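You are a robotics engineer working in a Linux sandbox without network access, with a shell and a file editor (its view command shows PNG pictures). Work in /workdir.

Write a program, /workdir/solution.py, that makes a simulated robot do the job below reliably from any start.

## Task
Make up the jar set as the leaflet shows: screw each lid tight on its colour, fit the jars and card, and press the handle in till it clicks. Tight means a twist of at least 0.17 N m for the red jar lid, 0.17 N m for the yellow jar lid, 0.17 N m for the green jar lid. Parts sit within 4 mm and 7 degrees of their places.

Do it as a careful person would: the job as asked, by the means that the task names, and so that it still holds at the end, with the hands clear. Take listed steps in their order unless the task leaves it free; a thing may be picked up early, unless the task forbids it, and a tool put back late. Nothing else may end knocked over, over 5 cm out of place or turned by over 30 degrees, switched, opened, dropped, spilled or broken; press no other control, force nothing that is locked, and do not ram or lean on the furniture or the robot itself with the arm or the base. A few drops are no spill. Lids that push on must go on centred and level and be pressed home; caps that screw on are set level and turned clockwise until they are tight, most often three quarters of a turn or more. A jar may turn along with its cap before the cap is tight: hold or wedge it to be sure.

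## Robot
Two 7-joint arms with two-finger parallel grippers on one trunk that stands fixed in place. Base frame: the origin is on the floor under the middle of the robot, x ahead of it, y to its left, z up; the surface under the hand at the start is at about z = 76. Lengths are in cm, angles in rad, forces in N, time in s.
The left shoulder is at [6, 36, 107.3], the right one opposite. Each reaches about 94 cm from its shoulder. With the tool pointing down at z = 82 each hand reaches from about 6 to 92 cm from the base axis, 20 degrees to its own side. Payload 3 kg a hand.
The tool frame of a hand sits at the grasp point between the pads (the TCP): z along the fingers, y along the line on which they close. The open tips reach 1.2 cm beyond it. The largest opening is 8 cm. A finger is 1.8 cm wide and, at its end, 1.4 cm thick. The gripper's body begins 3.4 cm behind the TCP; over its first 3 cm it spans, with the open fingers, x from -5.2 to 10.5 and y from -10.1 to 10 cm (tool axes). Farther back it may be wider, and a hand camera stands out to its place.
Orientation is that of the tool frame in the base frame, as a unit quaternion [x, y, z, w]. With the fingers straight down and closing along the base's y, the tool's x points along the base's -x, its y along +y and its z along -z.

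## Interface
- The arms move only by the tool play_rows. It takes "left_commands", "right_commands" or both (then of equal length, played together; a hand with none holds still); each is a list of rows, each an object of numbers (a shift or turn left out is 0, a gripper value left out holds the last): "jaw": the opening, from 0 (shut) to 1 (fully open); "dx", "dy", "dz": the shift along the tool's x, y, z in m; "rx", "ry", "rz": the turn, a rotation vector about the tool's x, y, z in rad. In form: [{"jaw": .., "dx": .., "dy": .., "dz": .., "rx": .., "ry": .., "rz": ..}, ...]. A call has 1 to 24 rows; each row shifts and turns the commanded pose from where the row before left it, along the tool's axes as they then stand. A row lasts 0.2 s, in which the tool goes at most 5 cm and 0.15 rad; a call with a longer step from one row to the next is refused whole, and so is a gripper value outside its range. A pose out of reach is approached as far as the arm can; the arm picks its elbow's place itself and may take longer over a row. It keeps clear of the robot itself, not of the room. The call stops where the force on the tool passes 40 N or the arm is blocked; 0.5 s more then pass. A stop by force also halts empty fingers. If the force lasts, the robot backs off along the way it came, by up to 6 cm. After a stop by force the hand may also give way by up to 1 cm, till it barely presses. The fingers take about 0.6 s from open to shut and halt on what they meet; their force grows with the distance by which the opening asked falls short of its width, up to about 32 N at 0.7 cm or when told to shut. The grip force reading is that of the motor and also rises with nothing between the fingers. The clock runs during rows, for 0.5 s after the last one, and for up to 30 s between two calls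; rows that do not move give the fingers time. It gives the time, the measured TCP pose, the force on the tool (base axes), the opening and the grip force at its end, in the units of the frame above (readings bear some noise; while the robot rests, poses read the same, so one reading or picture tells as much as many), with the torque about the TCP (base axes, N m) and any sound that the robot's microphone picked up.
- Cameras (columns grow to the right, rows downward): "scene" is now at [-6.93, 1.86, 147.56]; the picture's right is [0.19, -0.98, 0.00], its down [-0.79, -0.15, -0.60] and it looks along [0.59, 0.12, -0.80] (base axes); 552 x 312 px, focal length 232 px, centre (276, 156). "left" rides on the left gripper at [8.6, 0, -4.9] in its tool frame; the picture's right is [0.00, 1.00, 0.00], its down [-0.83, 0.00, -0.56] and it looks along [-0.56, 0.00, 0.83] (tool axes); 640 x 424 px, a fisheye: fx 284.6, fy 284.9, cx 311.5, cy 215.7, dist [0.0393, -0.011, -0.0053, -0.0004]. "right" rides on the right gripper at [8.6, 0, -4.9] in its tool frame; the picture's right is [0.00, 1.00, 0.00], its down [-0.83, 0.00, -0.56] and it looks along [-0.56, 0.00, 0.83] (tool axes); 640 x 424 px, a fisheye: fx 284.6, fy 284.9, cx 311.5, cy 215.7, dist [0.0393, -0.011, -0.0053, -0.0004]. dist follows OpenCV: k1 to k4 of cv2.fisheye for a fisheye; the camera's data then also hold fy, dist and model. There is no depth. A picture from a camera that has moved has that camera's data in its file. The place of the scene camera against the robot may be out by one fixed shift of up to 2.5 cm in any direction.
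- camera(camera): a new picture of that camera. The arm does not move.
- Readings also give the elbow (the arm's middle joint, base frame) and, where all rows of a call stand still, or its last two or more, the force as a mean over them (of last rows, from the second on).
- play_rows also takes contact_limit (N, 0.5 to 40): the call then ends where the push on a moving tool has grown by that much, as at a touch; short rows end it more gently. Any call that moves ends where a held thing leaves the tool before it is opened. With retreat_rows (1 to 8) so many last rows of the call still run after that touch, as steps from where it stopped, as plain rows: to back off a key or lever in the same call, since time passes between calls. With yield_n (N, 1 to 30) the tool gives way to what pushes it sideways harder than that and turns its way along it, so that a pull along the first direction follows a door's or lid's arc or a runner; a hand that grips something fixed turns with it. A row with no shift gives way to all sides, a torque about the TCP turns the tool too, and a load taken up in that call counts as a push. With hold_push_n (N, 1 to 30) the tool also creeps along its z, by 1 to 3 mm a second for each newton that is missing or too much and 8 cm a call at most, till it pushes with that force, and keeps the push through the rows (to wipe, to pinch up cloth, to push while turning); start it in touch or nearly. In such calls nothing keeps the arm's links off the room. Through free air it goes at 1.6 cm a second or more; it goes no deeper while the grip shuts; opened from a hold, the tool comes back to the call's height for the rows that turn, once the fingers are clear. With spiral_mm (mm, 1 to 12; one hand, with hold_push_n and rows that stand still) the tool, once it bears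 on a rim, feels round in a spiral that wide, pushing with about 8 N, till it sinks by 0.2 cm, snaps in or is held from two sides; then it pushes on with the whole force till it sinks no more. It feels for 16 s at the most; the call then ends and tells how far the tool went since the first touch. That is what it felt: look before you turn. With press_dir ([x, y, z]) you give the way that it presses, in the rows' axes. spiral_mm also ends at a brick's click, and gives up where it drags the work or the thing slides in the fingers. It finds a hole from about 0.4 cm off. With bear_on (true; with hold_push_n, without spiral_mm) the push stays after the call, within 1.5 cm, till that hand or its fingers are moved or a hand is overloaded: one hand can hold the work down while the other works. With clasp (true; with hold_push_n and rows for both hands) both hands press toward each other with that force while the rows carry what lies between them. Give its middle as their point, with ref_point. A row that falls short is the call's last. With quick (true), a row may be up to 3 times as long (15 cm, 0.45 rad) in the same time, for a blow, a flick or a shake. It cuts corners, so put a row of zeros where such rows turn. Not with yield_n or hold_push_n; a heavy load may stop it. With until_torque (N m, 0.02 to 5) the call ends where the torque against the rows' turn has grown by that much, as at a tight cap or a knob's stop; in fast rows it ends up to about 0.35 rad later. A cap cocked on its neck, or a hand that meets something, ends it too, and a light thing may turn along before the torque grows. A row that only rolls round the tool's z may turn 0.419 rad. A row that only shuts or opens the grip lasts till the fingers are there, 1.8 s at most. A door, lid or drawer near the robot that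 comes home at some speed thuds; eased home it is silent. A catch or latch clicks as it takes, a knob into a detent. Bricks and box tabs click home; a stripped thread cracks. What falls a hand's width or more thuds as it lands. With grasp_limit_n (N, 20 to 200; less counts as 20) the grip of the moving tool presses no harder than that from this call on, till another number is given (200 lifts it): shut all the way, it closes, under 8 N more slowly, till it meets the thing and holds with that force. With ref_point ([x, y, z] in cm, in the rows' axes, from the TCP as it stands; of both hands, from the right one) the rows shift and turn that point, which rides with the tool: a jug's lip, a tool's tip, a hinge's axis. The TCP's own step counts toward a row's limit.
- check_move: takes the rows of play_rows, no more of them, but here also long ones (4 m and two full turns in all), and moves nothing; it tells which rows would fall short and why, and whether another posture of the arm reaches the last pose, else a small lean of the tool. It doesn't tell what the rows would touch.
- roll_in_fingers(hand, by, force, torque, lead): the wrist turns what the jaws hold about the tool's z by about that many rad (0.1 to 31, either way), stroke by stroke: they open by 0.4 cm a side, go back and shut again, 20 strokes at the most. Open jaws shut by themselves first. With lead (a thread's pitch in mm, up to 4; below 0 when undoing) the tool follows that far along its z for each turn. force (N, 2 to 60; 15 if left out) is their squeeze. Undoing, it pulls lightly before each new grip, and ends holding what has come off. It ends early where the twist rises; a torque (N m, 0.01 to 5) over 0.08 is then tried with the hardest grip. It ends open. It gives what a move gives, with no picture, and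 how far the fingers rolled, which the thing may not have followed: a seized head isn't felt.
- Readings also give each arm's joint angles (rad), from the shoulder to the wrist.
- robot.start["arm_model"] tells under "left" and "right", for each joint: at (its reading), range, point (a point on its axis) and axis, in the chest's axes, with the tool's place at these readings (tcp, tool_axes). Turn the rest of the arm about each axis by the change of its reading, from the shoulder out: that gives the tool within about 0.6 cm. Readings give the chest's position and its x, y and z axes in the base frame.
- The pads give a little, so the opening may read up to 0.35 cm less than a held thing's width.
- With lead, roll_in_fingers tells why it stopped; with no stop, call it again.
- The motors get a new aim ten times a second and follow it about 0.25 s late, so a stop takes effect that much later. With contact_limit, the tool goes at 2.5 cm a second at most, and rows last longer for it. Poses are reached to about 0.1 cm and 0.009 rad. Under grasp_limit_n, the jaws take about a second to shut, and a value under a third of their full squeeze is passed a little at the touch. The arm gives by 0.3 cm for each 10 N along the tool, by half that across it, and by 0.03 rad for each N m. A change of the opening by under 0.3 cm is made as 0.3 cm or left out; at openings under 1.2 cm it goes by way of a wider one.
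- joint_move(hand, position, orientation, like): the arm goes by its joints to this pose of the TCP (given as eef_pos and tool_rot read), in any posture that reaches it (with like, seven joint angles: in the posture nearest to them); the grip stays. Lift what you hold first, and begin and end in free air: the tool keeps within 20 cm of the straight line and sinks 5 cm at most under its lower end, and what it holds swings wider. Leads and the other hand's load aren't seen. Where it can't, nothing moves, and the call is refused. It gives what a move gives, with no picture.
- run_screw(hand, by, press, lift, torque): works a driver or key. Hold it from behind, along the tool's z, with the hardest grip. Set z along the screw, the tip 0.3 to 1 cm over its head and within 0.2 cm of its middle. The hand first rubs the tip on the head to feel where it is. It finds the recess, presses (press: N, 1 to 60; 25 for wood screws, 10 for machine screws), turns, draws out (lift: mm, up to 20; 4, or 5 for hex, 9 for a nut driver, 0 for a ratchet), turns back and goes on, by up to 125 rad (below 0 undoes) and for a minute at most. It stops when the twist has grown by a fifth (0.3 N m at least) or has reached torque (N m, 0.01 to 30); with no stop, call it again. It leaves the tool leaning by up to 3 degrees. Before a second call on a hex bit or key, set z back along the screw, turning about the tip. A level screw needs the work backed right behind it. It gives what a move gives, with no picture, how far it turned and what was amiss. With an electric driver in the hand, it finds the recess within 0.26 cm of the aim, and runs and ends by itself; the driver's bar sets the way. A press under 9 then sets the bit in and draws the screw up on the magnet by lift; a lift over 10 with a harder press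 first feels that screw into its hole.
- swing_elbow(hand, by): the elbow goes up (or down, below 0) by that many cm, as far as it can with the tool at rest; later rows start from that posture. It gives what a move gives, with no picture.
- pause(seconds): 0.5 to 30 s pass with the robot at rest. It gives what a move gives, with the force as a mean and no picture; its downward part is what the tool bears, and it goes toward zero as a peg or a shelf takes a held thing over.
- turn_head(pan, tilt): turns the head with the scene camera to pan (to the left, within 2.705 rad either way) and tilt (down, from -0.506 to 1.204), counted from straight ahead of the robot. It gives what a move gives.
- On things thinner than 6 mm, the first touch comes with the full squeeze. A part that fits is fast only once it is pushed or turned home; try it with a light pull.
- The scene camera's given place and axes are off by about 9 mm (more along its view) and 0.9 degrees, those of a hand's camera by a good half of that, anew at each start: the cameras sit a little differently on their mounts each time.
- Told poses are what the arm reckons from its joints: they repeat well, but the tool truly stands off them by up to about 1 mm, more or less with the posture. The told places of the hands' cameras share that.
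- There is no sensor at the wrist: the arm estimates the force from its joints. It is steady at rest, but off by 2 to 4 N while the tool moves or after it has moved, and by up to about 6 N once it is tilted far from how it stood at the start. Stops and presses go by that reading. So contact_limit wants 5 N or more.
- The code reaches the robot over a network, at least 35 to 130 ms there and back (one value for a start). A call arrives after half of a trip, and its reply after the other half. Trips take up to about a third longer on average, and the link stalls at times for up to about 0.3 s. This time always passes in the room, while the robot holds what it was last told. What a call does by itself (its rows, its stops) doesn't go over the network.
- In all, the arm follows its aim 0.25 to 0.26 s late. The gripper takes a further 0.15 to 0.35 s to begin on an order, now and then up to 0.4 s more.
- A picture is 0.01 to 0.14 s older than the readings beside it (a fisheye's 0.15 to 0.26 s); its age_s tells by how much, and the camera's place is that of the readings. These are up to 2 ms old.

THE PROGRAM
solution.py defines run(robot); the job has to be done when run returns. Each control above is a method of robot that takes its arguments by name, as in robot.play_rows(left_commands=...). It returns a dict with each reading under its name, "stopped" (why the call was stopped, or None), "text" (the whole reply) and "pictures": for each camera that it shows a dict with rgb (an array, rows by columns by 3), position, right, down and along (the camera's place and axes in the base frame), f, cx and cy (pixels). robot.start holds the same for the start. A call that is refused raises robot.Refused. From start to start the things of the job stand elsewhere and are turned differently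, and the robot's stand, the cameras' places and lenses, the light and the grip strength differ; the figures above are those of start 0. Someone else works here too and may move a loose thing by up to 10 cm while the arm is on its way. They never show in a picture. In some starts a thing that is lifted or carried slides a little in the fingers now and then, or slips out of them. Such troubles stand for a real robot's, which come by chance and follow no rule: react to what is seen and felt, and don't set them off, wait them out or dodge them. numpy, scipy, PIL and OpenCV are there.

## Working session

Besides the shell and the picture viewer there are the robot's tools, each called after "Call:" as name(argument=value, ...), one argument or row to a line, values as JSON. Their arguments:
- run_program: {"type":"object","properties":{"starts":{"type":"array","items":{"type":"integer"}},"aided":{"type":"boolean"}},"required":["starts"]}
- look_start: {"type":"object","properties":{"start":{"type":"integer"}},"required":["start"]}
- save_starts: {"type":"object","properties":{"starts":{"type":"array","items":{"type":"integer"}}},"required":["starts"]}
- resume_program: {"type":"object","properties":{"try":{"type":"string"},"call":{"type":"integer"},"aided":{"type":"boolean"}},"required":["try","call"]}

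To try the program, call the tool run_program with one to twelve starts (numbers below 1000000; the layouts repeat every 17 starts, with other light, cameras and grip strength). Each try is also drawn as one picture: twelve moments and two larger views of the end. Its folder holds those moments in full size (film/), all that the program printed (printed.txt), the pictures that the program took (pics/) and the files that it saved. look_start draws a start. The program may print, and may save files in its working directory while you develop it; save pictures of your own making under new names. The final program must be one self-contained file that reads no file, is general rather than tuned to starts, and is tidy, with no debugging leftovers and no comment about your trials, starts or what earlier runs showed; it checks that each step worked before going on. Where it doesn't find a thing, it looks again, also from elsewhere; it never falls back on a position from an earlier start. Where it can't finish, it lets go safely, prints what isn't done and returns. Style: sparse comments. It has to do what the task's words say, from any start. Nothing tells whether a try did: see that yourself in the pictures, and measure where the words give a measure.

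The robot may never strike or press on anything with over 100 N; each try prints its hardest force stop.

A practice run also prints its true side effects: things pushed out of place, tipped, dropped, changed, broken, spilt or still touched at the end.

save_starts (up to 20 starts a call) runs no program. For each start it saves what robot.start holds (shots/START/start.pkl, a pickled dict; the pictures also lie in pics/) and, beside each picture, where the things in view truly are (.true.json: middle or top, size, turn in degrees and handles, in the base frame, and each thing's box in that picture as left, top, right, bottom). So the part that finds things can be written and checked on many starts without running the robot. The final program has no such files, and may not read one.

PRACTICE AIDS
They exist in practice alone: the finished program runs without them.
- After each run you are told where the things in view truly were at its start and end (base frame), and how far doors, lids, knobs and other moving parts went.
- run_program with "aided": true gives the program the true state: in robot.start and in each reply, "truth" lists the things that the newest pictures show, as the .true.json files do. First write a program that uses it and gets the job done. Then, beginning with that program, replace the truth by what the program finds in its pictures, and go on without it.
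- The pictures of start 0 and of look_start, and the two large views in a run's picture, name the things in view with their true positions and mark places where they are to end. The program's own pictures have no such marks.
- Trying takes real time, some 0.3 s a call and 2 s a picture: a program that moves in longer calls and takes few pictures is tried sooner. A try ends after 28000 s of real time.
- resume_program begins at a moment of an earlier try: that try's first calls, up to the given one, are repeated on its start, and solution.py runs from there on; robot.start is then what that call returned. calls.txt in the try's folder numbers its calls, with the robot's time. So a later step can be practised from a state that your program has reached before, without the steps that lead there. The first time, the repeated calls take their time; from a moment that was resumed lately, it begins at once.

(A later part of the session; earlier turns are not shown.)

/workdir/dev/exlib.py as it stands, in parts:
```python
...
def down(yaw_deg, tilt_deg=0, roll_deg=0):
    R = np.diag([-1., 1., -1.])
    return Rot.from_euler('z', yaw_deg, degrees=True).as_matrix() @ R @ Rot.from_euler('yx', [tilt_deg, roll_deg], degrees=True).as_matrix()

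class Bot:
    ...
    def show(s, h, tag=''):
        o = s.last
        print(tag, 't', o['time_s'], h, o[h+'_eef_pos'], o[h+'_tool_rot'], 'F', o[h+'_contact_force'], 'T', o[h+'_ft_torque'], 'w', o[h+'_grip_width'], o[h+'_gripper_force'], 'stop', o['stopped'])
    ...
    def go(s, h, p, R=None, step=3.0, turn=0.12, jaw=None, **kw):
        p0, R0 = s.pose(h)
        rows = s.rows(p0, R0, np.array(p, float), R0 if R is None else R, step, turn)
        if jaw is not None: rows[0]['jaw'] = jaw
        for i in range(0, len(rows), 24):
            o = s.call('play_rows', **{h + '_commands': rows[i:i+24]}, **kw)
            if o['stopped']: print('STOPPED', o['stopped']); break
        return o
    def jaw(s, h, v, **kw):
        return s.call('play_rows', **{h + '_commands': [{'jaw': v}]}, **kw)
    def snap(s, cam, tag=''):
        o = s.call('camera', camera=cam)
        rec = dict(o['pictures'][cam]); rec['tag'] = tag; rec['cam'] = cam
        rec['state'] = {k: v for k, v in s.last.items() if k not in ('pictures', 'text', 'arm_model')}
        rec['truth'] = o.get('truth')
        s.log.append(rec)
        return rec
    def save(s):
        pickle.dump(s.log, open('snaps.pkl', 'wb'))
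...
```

View /workdir/tmp/a.png

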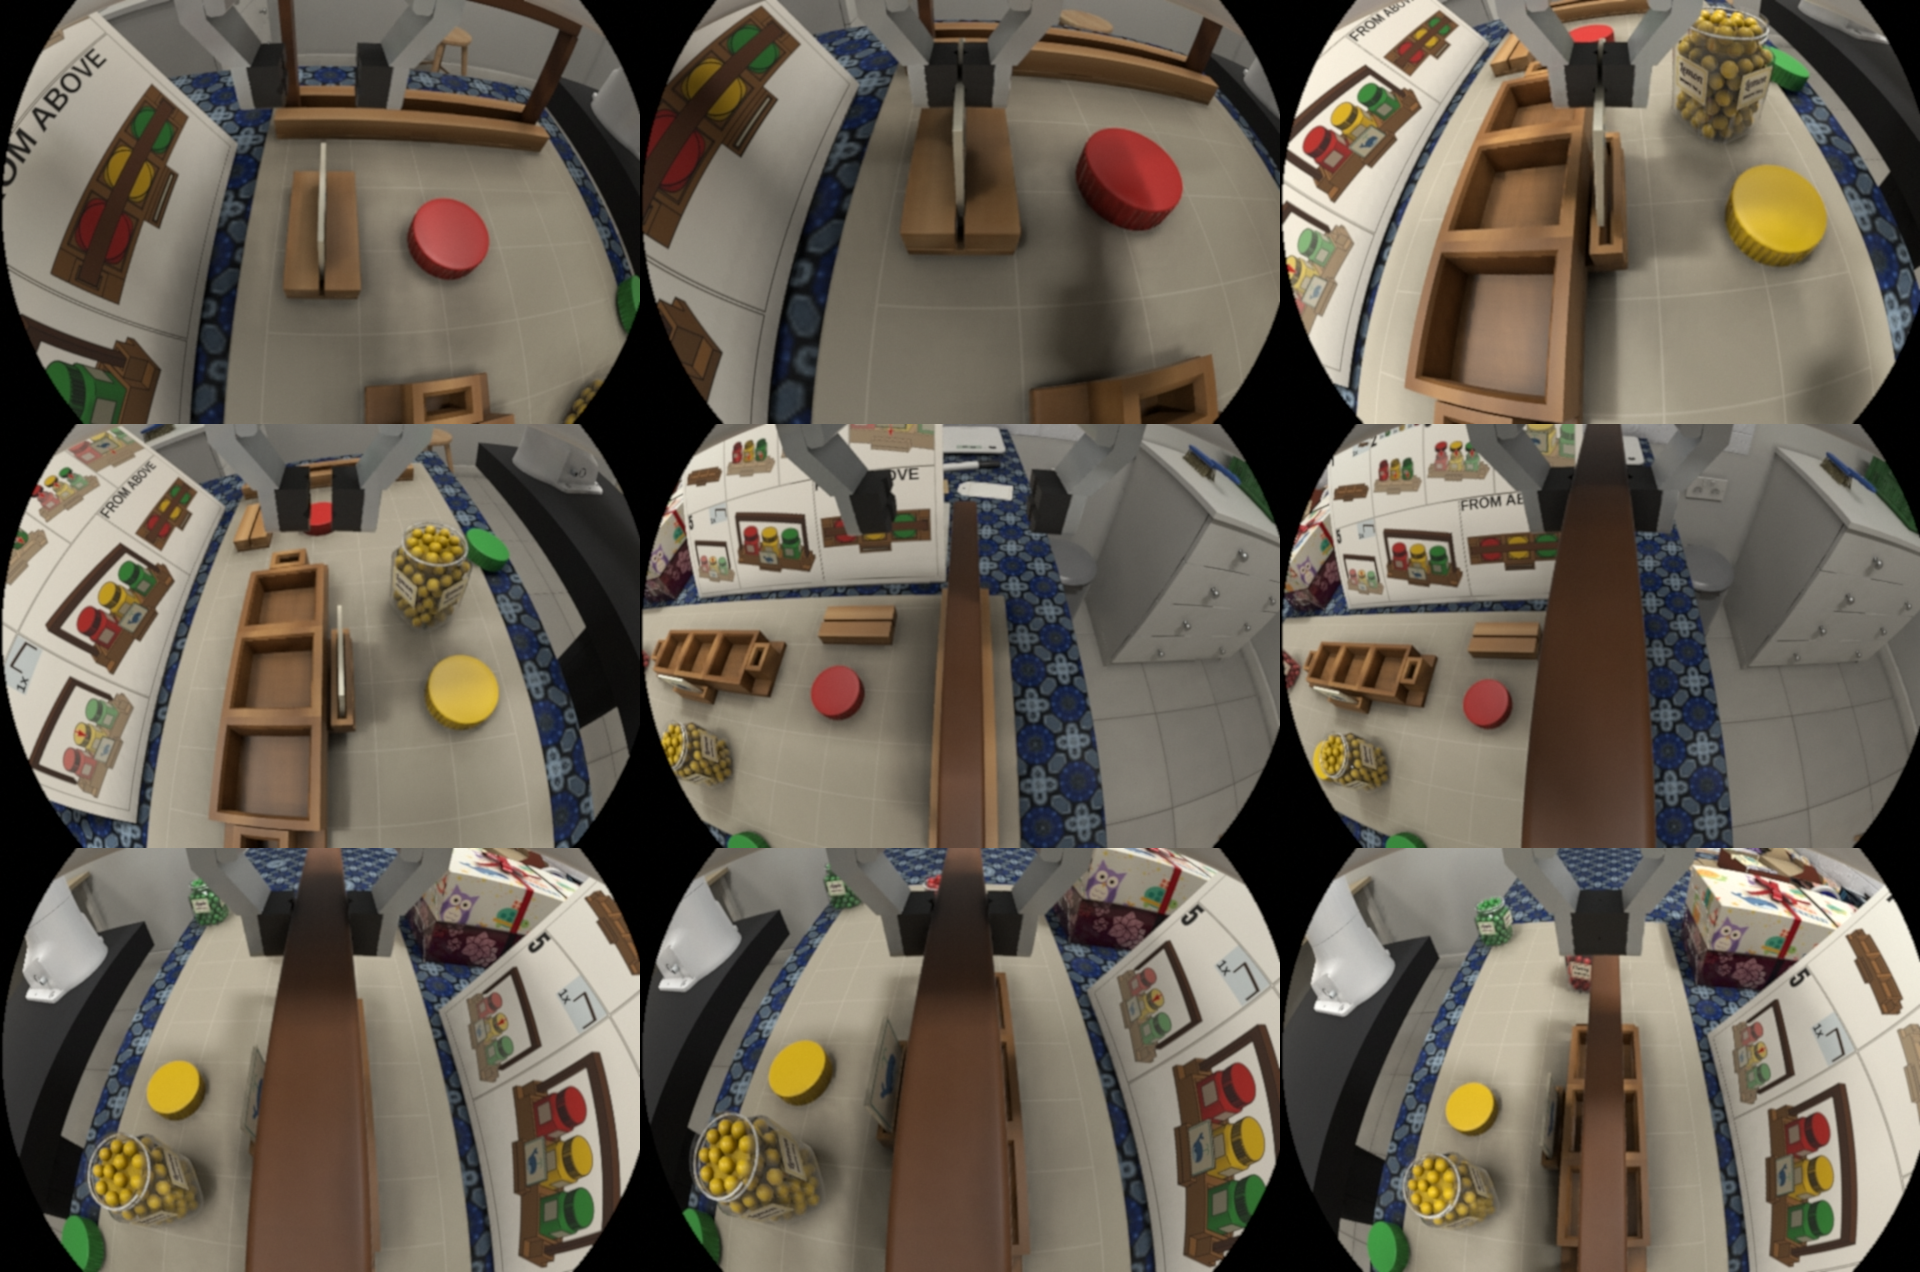

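```bash
cd /workdir; ls; ls dev runs tmp; cat dev/exlib.py; cat dev/camlib.py; cat dev/cal1.py
```

```text
dev
pics
runs
shots
solution.py
start0
tmp
dev:
cal1.py
camlib.py
ex1.py
ex2.py
ex3.py
ex4.py
ex5.py
exlib.py
meas.py
meas2.py
meas3.py
mont.py

runs:
002_start5
003_start0
004_start0
005_start0
006_start0
007_start0
008_start0
009_start0
010_start0
011_start0
012_start0
013_start0

tmp:
a.png
b.png
cal004.pkl
scenes0.png
scenes1.png
import numpy as np, math, pickle, time
import cv2
from scipy.spatial.transform import Rotation as Rot

def down(yaw_deg, tilt_deg=0, roll_deg=0):
    R = np.diag([-1., 1., -1.])
    return Rot.from_euler('z', yaw_deg, degrees=True).as_matrix() @ R @ Rot.from_euler('yx', [tilt_deg, roll_deg], degrees=True).as_matrix()

class Bot:
    def __init__(s, robot):
        s.r = robot; s.last = robot.start; s.n = 0; s.log = []
    def pose(s, h):
        return np.array(s.last[h + '_eef_pos'], float), Rot.from_quat(s.last[h + '_tool_rot']).as_matrix()
    def call(s, name, **kw):
        o = getattr(s.r, name)(**kw)
        if 'left_eef_pos' in o: s.last = o
        return o
    def show(s, h, tag=''):
        o = s.last
        print(tag, 't', o['time_s'], h, o[h+'_eef_pos'], o[h+'_tool_rot'], 'F', o[h+'_contact_force'], 'T', o[h+'_ft_torque'], 'w', o[h+'_grip_width'], o[h+'_gripper_force'], 'stop', o['stopped'])
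    def rows(s, p0, R0, p1, R1, step=3.0, turn=0.12):
        rv = Rot.from_matrix(R0.T @ R1).as_rotvec()
        n = max(1, int(math.ceil(max(np.linalg.norm(p1 - p0) / step, np.linalg.norm(rv) / turn))))
        out = []; R = R0
        for i in range(n):
            d = R.T @ (p1 - p0) / n / 100
            out.append(dict(dx=d[0], dy=d[1], dz=d[2], rx=rv[0]/n, ry=rv[1]/n, rz=rv[2]/n))
            R = R @ Rot.from_rotvec(rv / n).as_matrix()
        return [{k: float(v) for k, v in r.items()} for r in out]
    def go(s, h, p, R=None, step=3.0, turn=0.12, jaw=None, **kw):
        p0, R0 = s.pose(h)
        rows = s.rows(p0, R0, np.array(p, float), R0 if R is None else R, step, turn)
        if jaw is not None: rows[0]['jaw'] = jaw
        for i in range(0, len(rows), 24):
            o = s.call('play_rows', **{h + '_commands': rows[i:i+24]}, **kw)
            if o['stopped']: print('STOPPED', o['stopped']); break
        return o
    def jaw(s, h, v, **kw):
        return s.call('play_rows', **{h + '_commands': [{'jaw': v}]}, **kw)
    def snap(s, cam, tag=''):
        o = s.call('camera', camera=cam)
        rec = dict(o['pictures'][cam]); rec['tag'] = tag; rec['cam'] = cam
        rec['state'] = {k: v for k, v in s.last.items() if k not in ('pictures', 'text', 'arm_model')}
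        rec['truth'] = o.get('truth')
        s.log.append(rec)
        return rec
    def save(s):
        pickle.dump(s.log, open('snaps.pkl', 'wb'))
def truth(o):
    return {t['name']: t for t in o['truth']}
def extra(o):
    return [l for l in o['text'].split('\n') if not l.startswith(('left_', 'right_', 'time_s', 'chest', 'head', 'left joints', 'right joints'))]
import numpy as np, cv2, pickle
from scipy.spatial.transform import Rotation as Rot
from scipy.optimize import least_squares
class View:
    def __init__(s, pic, fix=None):
        s.pic = pic; s.rgb = pic['rgb']
        s.p0 = np.array(pic['position'], float)
        R = np.stack([pic['right'], pic['down'], pic['along']], 1).astype(float)
        u, _, vt = np.linalg.svd(R); s.R0 = u @ vt
        s.f = np.array([pic['f'], pic.get('fy', pic['f'])]); s.c = np.array([pic['cx'], pic['cy']])
        s.k = pic.get('dist')
        s.set(np.zeros(6) if fix is None else fix)
    def set(s, fix):
        s.p = s.p0 + s.R0 @ fix[:3]; s.R = s.R0 @ Rot.from_rotvec(fix[3:6]).as_matrix()
    def dist(s, t):
        k = s.k; q = t * t
        return t * (1 + q * (k[0] + q * (k[1] + q * (k[2] + q * k[3]))))
    def project(s, P):
        c = (np.asarray(P, float) - s.p) @ s.R
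        r = np.hypot(c[..., 0], c[..., 1]) + 1e-9
        t = np.arctan2(r, c[..., 2])
        if s.k is None: m = np.tan(np.minimum(t, 1.5))
        else: m = np.where(t < 1.3, s.dist(np.minimum(t, 1.3)), t + 0.5)
        return c[..., :2] * (m / r)[..., None] * s.f + s.c
    def rays(s, uv):
        m = (np.asarray(uv, float) - s.c) / s.f
        d = np.hypot(m[..., 0], m[..., 1]) + 1e-9
        if s.k is None: t = np.arctan(d)
        else:
            tt = np.linspace(0, 1.35, 1000); t = np.interp(d, s.dist(tt), tt)
        return np.concatenate([m * (np.sin(t) / d)[..., None], np.cos(t)[..., None]], -1) @ s.R.T
    def onplane(s, uv, z):
        d = s.rays(uv)
        return s.p + d * ((z - s.p[2]) / np.minimum(d[..., 2], -1e-3))[..., None]
    def ortho(s, x0, x1, y0, y1, z, res, img=None):
        xs = np.arange(x1, x0, -res); ys = np.arange(y1, y0, -res)
        P = np.stack(np.broadcast_arrays(xs[:, None], ys[None, :], z), -1)
        uv = s.project(P).astype(np.float32)
        return cv2.remap(s.rgb if img is None else img, uv[..., 0], uv[..., 1], cv2.INTER_CUBIC), uv
import sys; sys.path.insert(0,'dev')
from camlib import *
import time
def hand_mask():
    m = np.zeros((424, 640), np.uint8)
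    cv2.circle(m, (312, 216), 300, 255, -1)
    m[372:] = 0
    cv2.fillPoly(m, [np.array([[135,285],[235,285],[235,380],[60,380]]), np.array([[390,285],[490,285],[560,380],[390,380]])], 0)
    m[:3] = 0
    return m
HM = hand_mask()
def cloth(rgb):
    f = cv2.GaussianBlur(rgb.astype(np.float32), (0,0), 2)
    return ((f[...,2] + 5) / (f[...,0] + 5) > 1.1).astype(np.uint8)
def matches(views, z, win, res=0.2, half=8):
    box = (20, 110, -50, 90)
    O = []
    for v in views:
        g = cv2.cvtColor(v.rgb, cv2.COLOR_RGB2GRAY).astype(np.float32)
        o, uv = v.ortho(*box, z, res, g)
        ok = cv2.remap(cloth(v.rgb) * (HM > 0), uv[...,0], uv[...,1], cv2.INTER_NEAREST).astype(np.float32)
        X = box[1] - res*np.arange(o.shape[0])[:,None]; Y = box[3] - res*np.arange(o.shape[1])[None]
        ok *= np.hypot(X - v.p[0], Y - v.p[1]) < 1.5 * (v.p[2] - z)
        O.append((cv2.GaussianBlur(o, (0,0), 1.0), cv2.blur(ok, (2*half+1,)*2) > 0.93))
    out = []; w = int(win / res)
    for i in range(len(views)):
        for j in range(i+1, len(views)):
            both = O[i][1] & O[j][1]
            both[:half+w+1] = 0; both[-half-w-1:] = 0; both[:, :half+w+1] = 0; both[:, -half-w-1:] = 0
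            pts = np.argwhere(both[::5, ::5]) * 5
            if len(pts) > 60: pts = pts[np.linspace(0, len(pts)-1, 60).astype(int)]
            for r, c in pts:
                m = cv2.matchTemplate(O[j][0][r-half-w:r+half+w+1, c-half-w:c+half+w+1], O[i][0][r-half:r+half+1, c-half:c+half+1], cv2.TM_CCOEFF_NORMED)
                a, b = np.unravel_index(m.argmax(), m.shape)
                if m[a,b] < 0.8 or not (0 < a < 2*w and 0 < b < 2*w): continue
                da = 0.5*(m[a-1,b]-m[a+1,b])/(m[a-1,b]-2*m[a,b]+m[a+1,b]); db = 0.5*(m[a,b-1]-m[a,b+1])/(m[a,b-1]-2*m[a,b]+m[a,b+1])
                P = np.array([box[1]-r*res, box[3]-c*res, z]); Q = P - res*np.array([a-w+da, b-w+db, 0])
                out.append((i, j, *views[i].project(P), *views[j].project(Q)))
    return np.array(out)
def calibrate(pics, freez=True, verbose=True, sp=0.04, sr=0.0008):
    views = [View(p) for p in pics]; n = len(views)
    x = np.zeros(7 + 6*n)
    for win in (2.0, 0.8, 0.6):
        M = matches(views, 76 + x[6], win)
        I, J = M[:,0].astype(int), M[:,1].astype(int)
        ci = np.zeros((len(M),3)); cj = ci.copy()
        for k, v in enumerate(views):
            ci[I==k] = v.rays(M[I==k, 2:4]) @ v.R; cj[J==k] = v.rays(M[J==k, 4:6]) @ v.R
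        def resid(x):
            for k, v in enumerate(views): v.set(x[:6] + x[7+6*k:13+6*k])
            R = np.array([v.R for v in views]); p = np.array([v.p for v in views])
            def hit(K, c):
                d = np.einsum('nij,nj->ni', R[K], c)
                return p[K] + d * ((76 + x[6] - p[K,2]) / d[:,2])[:,None]
            e = (hit(I, ci) - hit(J, cj))[:, :2]
            return np.concatenate([e.ravel() / 0.1, x[:3] / 0.7, x[3:6] / 0.012, [x[6] / (0.5 if freez else 0.005)], (x[7:].reshape(n,6) / ([sp]*3 + [sr]*3)).ravel()])
        s = least_squares(resid, x, loss='soft_l1', x_scale=np.r_[[1]*3,[.02]*3,1,([1]*3+[.02]*3)*n]); x = s.x
        e = resid(x)[:2*len(M)] * 0.1
        if verbose: print(win, len(M), 'med', np.median(np.abs(e)).round(3), x[:3].round(3), np.degrees(x[3:6]).round(3), x[6].round(3))
    if verbose>1: print(np.c_[x[7:].reshape(n,6)[:,:3], np.degrees(x[7:].reshape(n,6)[:,3:])].round(2))
    return x, views
if __name__ == '__main__':
    S = pickle.load(open('runs/004_start0/snaps.pkl','rb'))
    out = {}
    for cam in ('left','right'):
        pics = [s for s in S if s['cam']==cam]
        if cam == 'left':
            calibrate(pics[:9], False, sp=0.001, sr=0.00002)
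        t=time.time(); x, views = calibrate(pics, False); print(time.time()-t)
        out[cam] = x
    pickle.dump(out, open('tmp/cal004.pkl','wb'))
    v = View([s for s in S if s['cam']=='left'][0], out['left'][:6])
    cv2.imwrite('tmp/a.png', v.ortho(20,90,0,90,76,0.1)[0][...,::-1])
```

```bash
cd /workdir; python3 - <<'E'
import pickle, numpy as np, json
s=pickle.load(open('shots/0/start.pkl','rb'))
for k,v in s.items():
    if k in('pictures','text','arm_model'): continue
    print(k,v)
print(json.dumps(s['arm_model'],default=lambda x:np.asarray(x).tolist())[:3500])
for k,p in s['pictures'].items():
    print(k,{a:(b if a!='rgb' else b.shape) for a,b in p.items()})
E
```

```text
stopped None
time_s 0.0
left_eef_pos [58.61, 21.09, 108.07]
left_tool_rot [0.001, 1.0, 0.0, 0.001]
left_contact_force [0.0, 0.0, 0.0]
left_ft_torque [0.0, 0.0, 0.0]
left_grip_width 8.01
left_gripper_force 0.0
left_joint angles [0.185, -0.01, 0.093, 2.056, 0.0, 1.094, 0.274]
left_elbow [13.61, 33.8, 139.0]
right_eef_pos [51.5, -22.54, 109.95]
right_tool_rot [0.0, 1.0, 0.0, 0.0]
right_contact_force [0.0, 0.0, 0.0]
right_ft_torque [0.0, 0.0, 0.0]
right_grip_width 8.01
right_gripper_force 0.1
right_joint angles [0.15, -0.243, 0.129, 2.262, 0.035, 1.121, 0.26]
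right_elbow [6.19, -34.89, 139.89]
chest position [0.0, 0.0, 107.3]
chest axes [[1.0, -0.0002, 0.0], [0.0002, 1.0, 0.0], [0.0, 0.0, 1.0]]
head pan, tilt [0.194, 0.929]
{"left": {"at": [0.18448, -0.01012, 0.0918, 2.05547, 0.00017, 1.09467, 0.27471], "range": [[-2.86234, 2.86234], [-1.72788, 1.72788], [-2.86234, 2.86234], [0.10472, 3.03687], [-2.86234, 2.86234], [-0.57596, 3.12414], [-3.64774, 2.07694]], "point": [[6.0, 36.0, 0.0], [6.0, 36.0, 0.0], [5.69, 36.06, 31.6], [13.62, 33.81, 31.68], [50.11, 23.47, 21.47], [50.11, 23.47, 21.47], [58.6, 21.07, 10.78]], "axis": [[0.0, 0.0, -1.0], [0.1834, 0.983, 0.0], [0.0099, -0.0019, -1.0], [0.2728, 0.9621, 0.0009], [-0.8558, 0.2423, 0.457], [0.2728, 0.9621, 0.0008], [-0.0016, -0.0004, 1.0]], "slides": [false, false, false, false, false, false, false], "tcp": [58.61, 21.08, 0.78], "tool_axes": [[-1.0, 0.0016, -0.0016], [0.0016, 1.0, 0.0004], [0.0016, 0.0004, -1.0]]}, "right": {"at": [0.1494, -0.2426, 0.12915, 2.26195, 0.03438, 1.1198, 0.26023], "range": [[-2.86234, 2.86234], [-1.72788, 1.72788], [-2.86234, 2.86234], [0.10472, 3.03687], [-2.86234, 2.86234], [-0.57596, 3.12414], [-3.64774, 2.07694]], "point": [[6.0, -36.0, 0.0], [6.0, -36.0, 0.0], [-1.51, -37.13, 30.67], [6.19, -34.9, 32.64], [42.99, -24.81, 23.35], [42.99, -24.81, 23.35], [51.51, -22.55, 12.66]], "axis": [[0.0, 0.0, 1.0], [-0.1489, 0.9889, 0.0], [-0.2376, -0.0358, 0.9707], [-0.2713, 0.962, -0.031], [0.8701, 0.2314, -0.4352], [-0.257, 0.9664, -0.0001], [0.0008, 0.0001, -1.0]], "slides": [false, false, false, false, false, false, false], "tcp": [51.51, -22.55, 2.66], "tool_axes": [[-1.0, 0.0004, -0.0008], [0.0003, 1.0, 0.0001], [0.0008, 0.0001, -1.0]]}}
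scene {'position': array([ -6.93,   1.86, 147.56]), 'right': array([ 0.1924, -0.9813,  0.    ]), 'down': array([-0.7861, -0.1541, -0.5986]), 'along': array([ 0.5874,  0.1151, -0.8011]), 'f': 232.3, 'cx': 276.0, 'cy': 156.0, 'age_s': 0.03, 'rgb': (312, 552, 3)}
right {'position': array([ 42.94, -22.58, 114.77]), 'right': array([1.3e-03, 1.0e+00, 4.0e-04]), 'down': array([ 0.8267, -0.0012,  0.5627]), 'along': array([ 5.627e-01, -4.000e-04, -8.267e-01]), 'f': 284.6, 'cx': 311.5, 'cy': 215.7, 'fy': 284.9, 'dist': array([ 0.0393, -0.011 , -0.0053, -0.0004]), 'model': 'fisheye', 'age_s': 0.192, 'rgb': (424, 640, 3)}
left {'position': array([ 50.1 ,  21.15, 113.  ]), 'right': array([2.2e-03, 1.0e+00, 8.0e-04]), 'down': array([ 0.8262, -0.0023,  0.5633]), 'along': array([ 5.633e-01, -6.000e-04, -8.262e-01]), 'f': 284.6, 'cx': 311.5, 'cy': 215.7, 'fy': 284.9, 'dist': array([ 0.0393, -0.011 , -0.0053, -0.0004]), 'model': 'fisheye', 'age_s': 0.184, 'rgb': (424, 640, 3)}
```

View /workdir/tmp/scenes0.png

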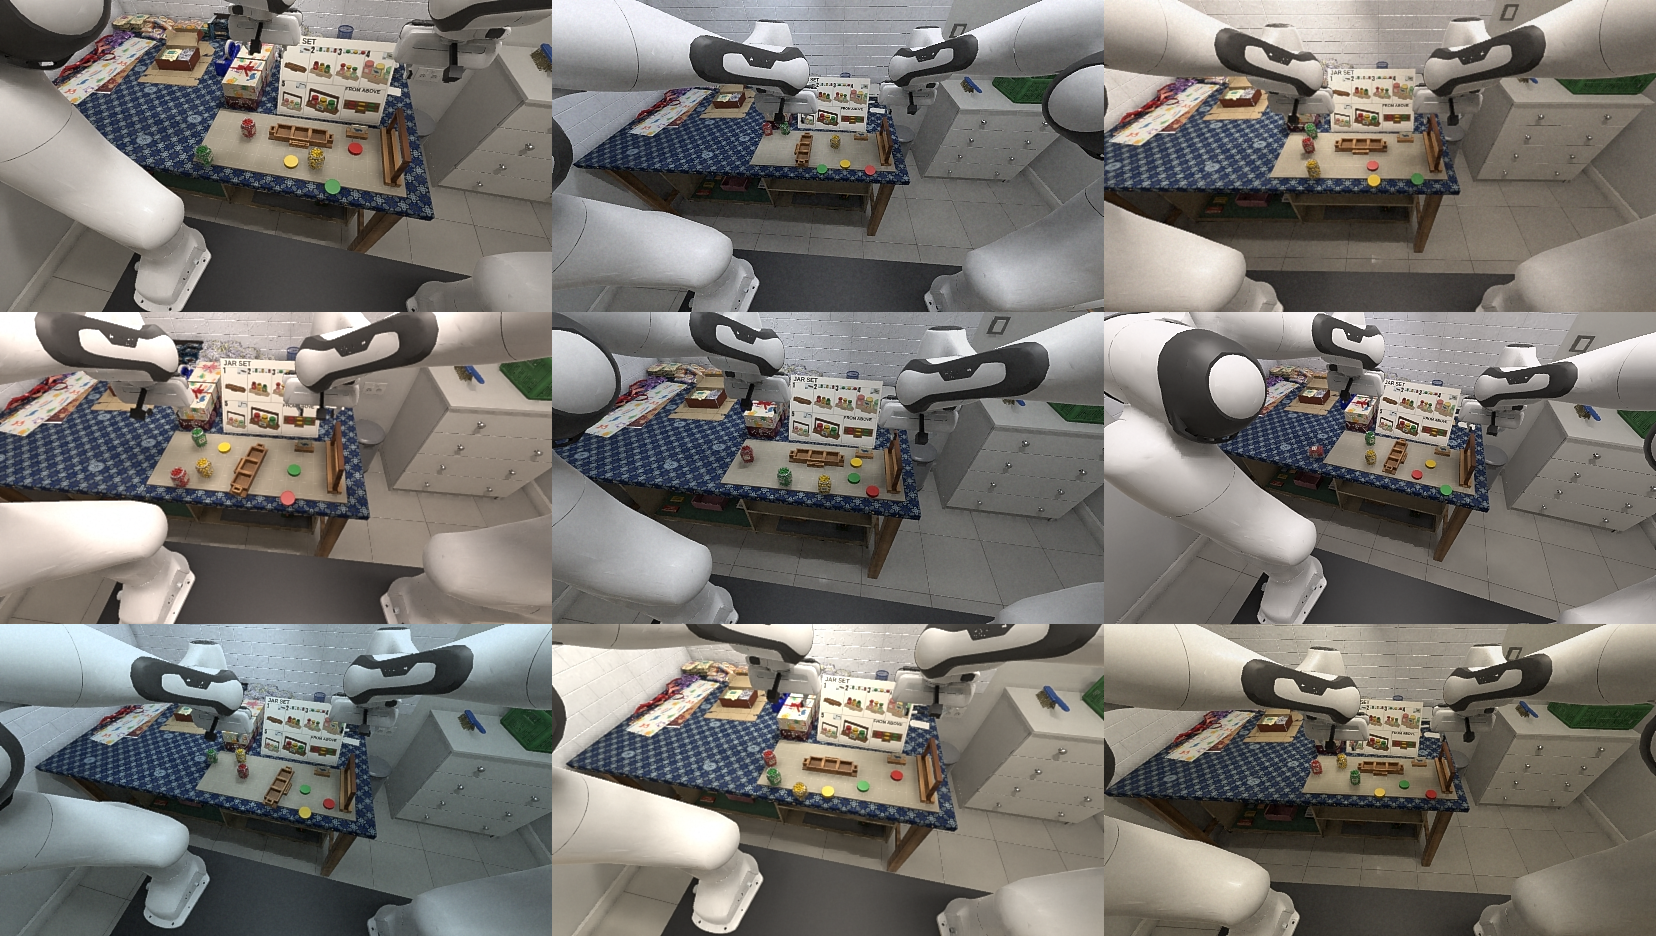

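```bash
cd /workdir; python3 - <<'E'
import json
for s in range(17):
    T={}
    for c in('scene','left','right'):
        for t in json.load(open(f'shots/{s}/pics/000_{c}.true.json'))['things']: T[t['name']]=t
    if s==0: print(list(T)); print(T['red jar'])
    def f(n):
        t=T.get(n)
        if not t: return '-'
        return '%.0f,%.0f'%tuple(t['centre'][:2])+('/%.0f'%t['yaw'] if 'lid' not in n else '')+('^%.0f'%t['tilt'] if t.get('tilt',0)>3 else '')
    names=[n for n in T]
    print(s,'C',f([n for n in names if 'carrier' in n][0]),'| J',*[f(c+' jar') for c in('red','yellow','green')],'| L',*[f(c+' jar lid') for c in('red','yellow','green')], '| card',f([n for n in names if 'card' in n and 'block' not in n][0]))
E
ls runs/004_start0/pics | head -80; cat dev/mont.py
```

```text
['wooden jar carrier', 'red sweet jar', 'yellow sweet jar', 'green sweet jar', 'whale card', 'red jar lid', 'yellow jar lid', 'green jar lid', 'carrying handle', 'gift with a red bow', 'handle holder', 'slotted block', 'beige work board', 'leaflet', 'maroon gift']
000_left.json
000_left.png
000_right.json
000_right.png
000_scene.json
000_scene.png
005_left.json
005_left.png
009_left.json
009_left.png
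012_left.json
012_left.png
016_left.json
016_left.png
020_left.json
020_left.png
023_left.json
023_left.png
027_left.json
027_left.png
031_left.json
031_left.png
034_left.json
034_left.png
039_left.json
039_left.png
044_left.json
044_left.png
049_left.json
049_left.png
054_left.json
054_left.png
059_left.json
059_left.png
063_left.json
063_left.png
066_left.json
066_left.png
070_left.json
070_left.png
074_left.json
074_left.png
079_right.json
079_right.png
082_right.json
082_right.png
086_right.json
086_right.png
089_right.json
089_right.png
093_right.json
093_right.png
096_right.json
096_right.png
100_right.json
100_right.png
103_right.json
103_right.png
107_right.json
107_right.png
110_right.json
110_right.png
113_right.json
113_right.png
117_right.json
117_right.png
120_right.json
120_right.png
124_right.json
124_right.png
127_right.json
127_right.png
import sys
from PIL import Image
def mont(files, out, cols=2, scale=1.5, rot=True):
    ims=[Image.open(f).convert('RGB') for f in files]
    ims=[(im.rotate(180) if rot and 'scene' not in f else im).resize((int(im.width*scale),int(im.height*scale)),Image.LANCZOS) for im,f in zip(ims,files)]
    w=max(i.width for i in ims);h=max(i.height for i in ims)
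    W=Image.new('RGB',(w*cols,h*((len(ims)+cols-1)//cols)))
    for i,im in enumerate(ims): W.paste(im,(w*(i%cols),h*(i//cols)))
    W.save(out)
if __name__=='__main__':
    mont(sys.argv[4:],sys.argv[1],int(sys.argv[2]),float(sys.argv[3]))Traceback (most recent call last):
  File "<stdin>", line 6, in <module>
KeyError: 'red jar'
```

```bash
cd /workdir; cat > dev/lay.py <<'E'
import json
def load(s):
    T={}
    for c in('scene','left','right'):
        for t in json.load(open(f'/workdir/shots/{s}/pics/000_{c}.true.json'))['things']: T[t['name']]=t
    return T
if __name__=='__main__':
  for s in range(17):
    T=load(s)
    if s==0: print(T['red sweet jar'])
    def f(n):
        t=T.get(n)
        if not t: return '-'
        return '%.0f,%.0f'%tuple(t['centre'][:2])+('/%.0f'%t['yaw'] if 'lid' not in n else '')+('^%.0f'%t['tilt'] if t.get('tilt',0)>3 else '')
    print(s,'B',f('beige work board'),'C',f('wooden jar carrier'),'| J',*[f(c+' sweet jar') for c in('red','yellow','green')],'| L',*[f(c+' jar lid') for c in('red','yellow','green')], '| card',f('whale card'))
E
python3 dev/lay.py; python3 dev/mont.py tmp/a.png 3 1.0 runs/004_start0/pics/{005,012,039,049,059,070}_left.png runs/004_start0/pics/{096,107,120}_right.png
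```

```text
{'name': 'red sweet jar', 'centre': [52.3, 28.0, 80.5], 'size': [5.1, 5.1, 7.3], 'yaw': -107.0, 'tilt': 0, 'foot_top_z': [76.9, 84.2], 'box': [573, 126, 620, 176]}
0 B 50,8/-90 C 53,8/-90 | J 52,28/-107 43,1/119 36,40/-97 | L 52,-13 42,10 34,-6^14 | card 60,-13/-90
1 B 70,11/-90 C 68,22/-179 | J 81,45/110 72,4/155 82,35/-31 | L 55,-13^16 58,-1 54,10^14 | card 80,-10/-90
2 B 66,9/-90 C 69,9/-90 | J 67,33/-155 53,28/-63 76,34/-63 | L 57,4 49,3^13 50,-15^17 | card 75,-12/-90
3 B 50,17/-90 C 46,18/167 | J 37,41/87 42,33/75 58,40/50 | L 34,1^17 56,29 47,-0 | card 59,-4/-90
4 B 65,16/-89 C 68,16/-89 | J 64,46/16 52,10/101 54,26/74 | L 53,-9 68,-2 59,-1 | card 75,-5/-89
5 B 70,16/-90 C 70,17/-5 | J 61,59/-156^90 63,29/36 77,34/-138 | L 60,5 69,0 54,-8^14 | card 80,-5/-90
6 B 55,13/-90 C 51,10/-11 | J 54,30/-97 64,35/125 61,50/-168 | L 46,-12 39,-2^14 52,-1 | card 65,-8/-90
7 B 56,6/-90 C 56,14/90 | J 53,41/-45 39,23/-117^13 43,35/-37 | L 56,-15 42,12 47,-1 | card 65,-15/-90
8 B 70,5/-90 C 73,5/-90 | J 70,38/18 76,26/175 64,17/-85 | L 57,-20 56,4 62,-8 | card 79,-16/-90
9 B 70,6/-91 C 73,6/-91 | J 59,13/8 59,39/-65 82,39/-157 | L 55,-2^15 65,-1 61,-13 | card 80,-15/-91
10 B 60,11/-90 C 61,6/-180 | J 69,29/-157 45,29/143^18 53,47/164 | L 48,-6 44,4^12 60,-12 | card 70,-10/-90
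11 B 60,11/-90 C 66,20/66 | J 63,38/-166 65,48/6 48,25/165 | L 62,-2 53,2 45,-9^14 | card 70,-10/-90
12 B 55,3/-90 C 58,3/-90 | J 45,38/-172 60,22/63 42,30/81 | L 52,-21 42,-12 46,-2 | card 64,-18/-90
13 B 60,6/-90 C 64,6/-90 | J 72,23/105 52,4/157 44,26/-77^16 | L 44,0^12 48,14 49,-8 | card 70,-15/-90
14 B 60,16/-90 C 46,19/89^12 | J 64,33/160 67,22/116 68,49/-69 | L 60,12 56,4 53,-6 | card 70,-5/-90
15 B 61,16/-90 C 61,15/24 | J 47,42/-132 56,32/39 66,52/-179 | L 53,-7 61,-4 45,-2^14 | card 70,-5/-90
16 B 66,12/-90 C 67,8/-175 | J 55,46/-81 74,46/55 67,49/-180 | L 49,2^12 59,18 54,-6 | card 75,-9/-90
```

View /workdir/tmp/a.png

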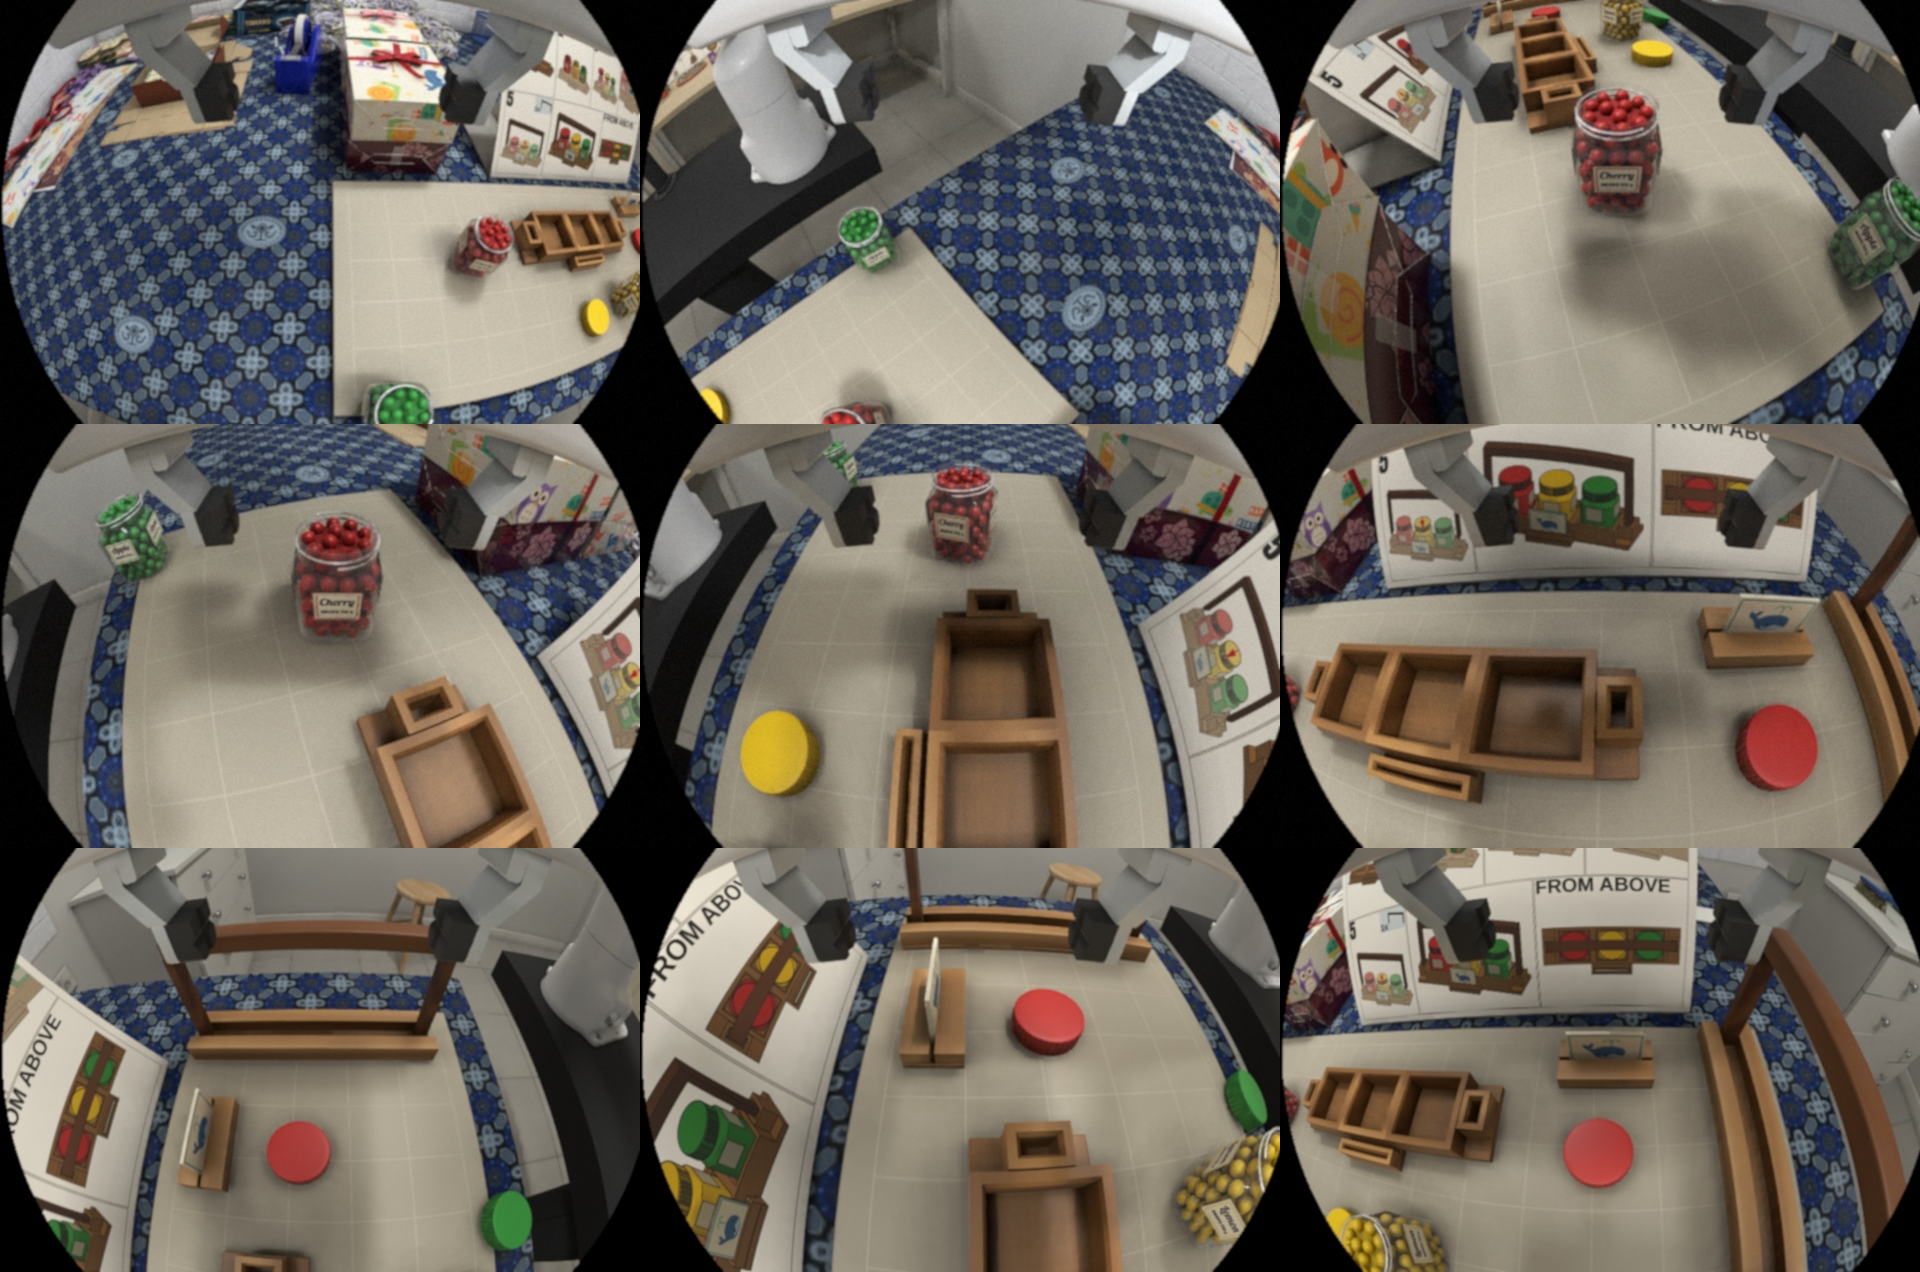

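```bash
cd /workdir; df -h . | tail -1; cat > dev/ex6.py <<'E'

def run(robot):
    b = Bot(robot)
    b.go('right', [48,-12,102], down(0))
    b.go('left', [48,24,108], down(-90))
    b.go('left', [48,9,108], down(-90,-56))
    b.show('left')
    for yaw in (0,45,90,135,180):
        b.go('right', [48,-12,102], down(yaw)); b.snap('left', 'yaw%d'%yaw)
    print(b.last['text'])
    b.go('right', [48,-12,102], down(90))
    b.go('right', [48,-10,105], down(90,-90)); b.snap('left','under')
    b.jaw('right',0.0); b.snap('left','under'); b.snap('right','shut')
    for j in (0.25,0.5,0.75,1.0):
        b.jaw('right',j); b.snap('right','jaw')
    b.go('right', [48,-12,102], down(90))
    b.go('right', [48,-12,102], down(0))
    for rows in ([dict(dx=-0.1),dict(rz=1.0)], [dict(dx=-0.1),dict(dx=-0.35),dict(dx=0.3)], [dict(rz=1.5),dict(rz=1.5),dict(rz=1.0)], [dict(dy=0.25)]):
        o = robot.check_move(right_commands=rows)
        print({k:v for k,v in o.items() if k!='text'}); print(o['text'])
    b.save()
E
cat dev/exlib.py dev/ex6.py > solution.py
```

```text
/dev/vda        252G  1.7G   80G   2% /
```

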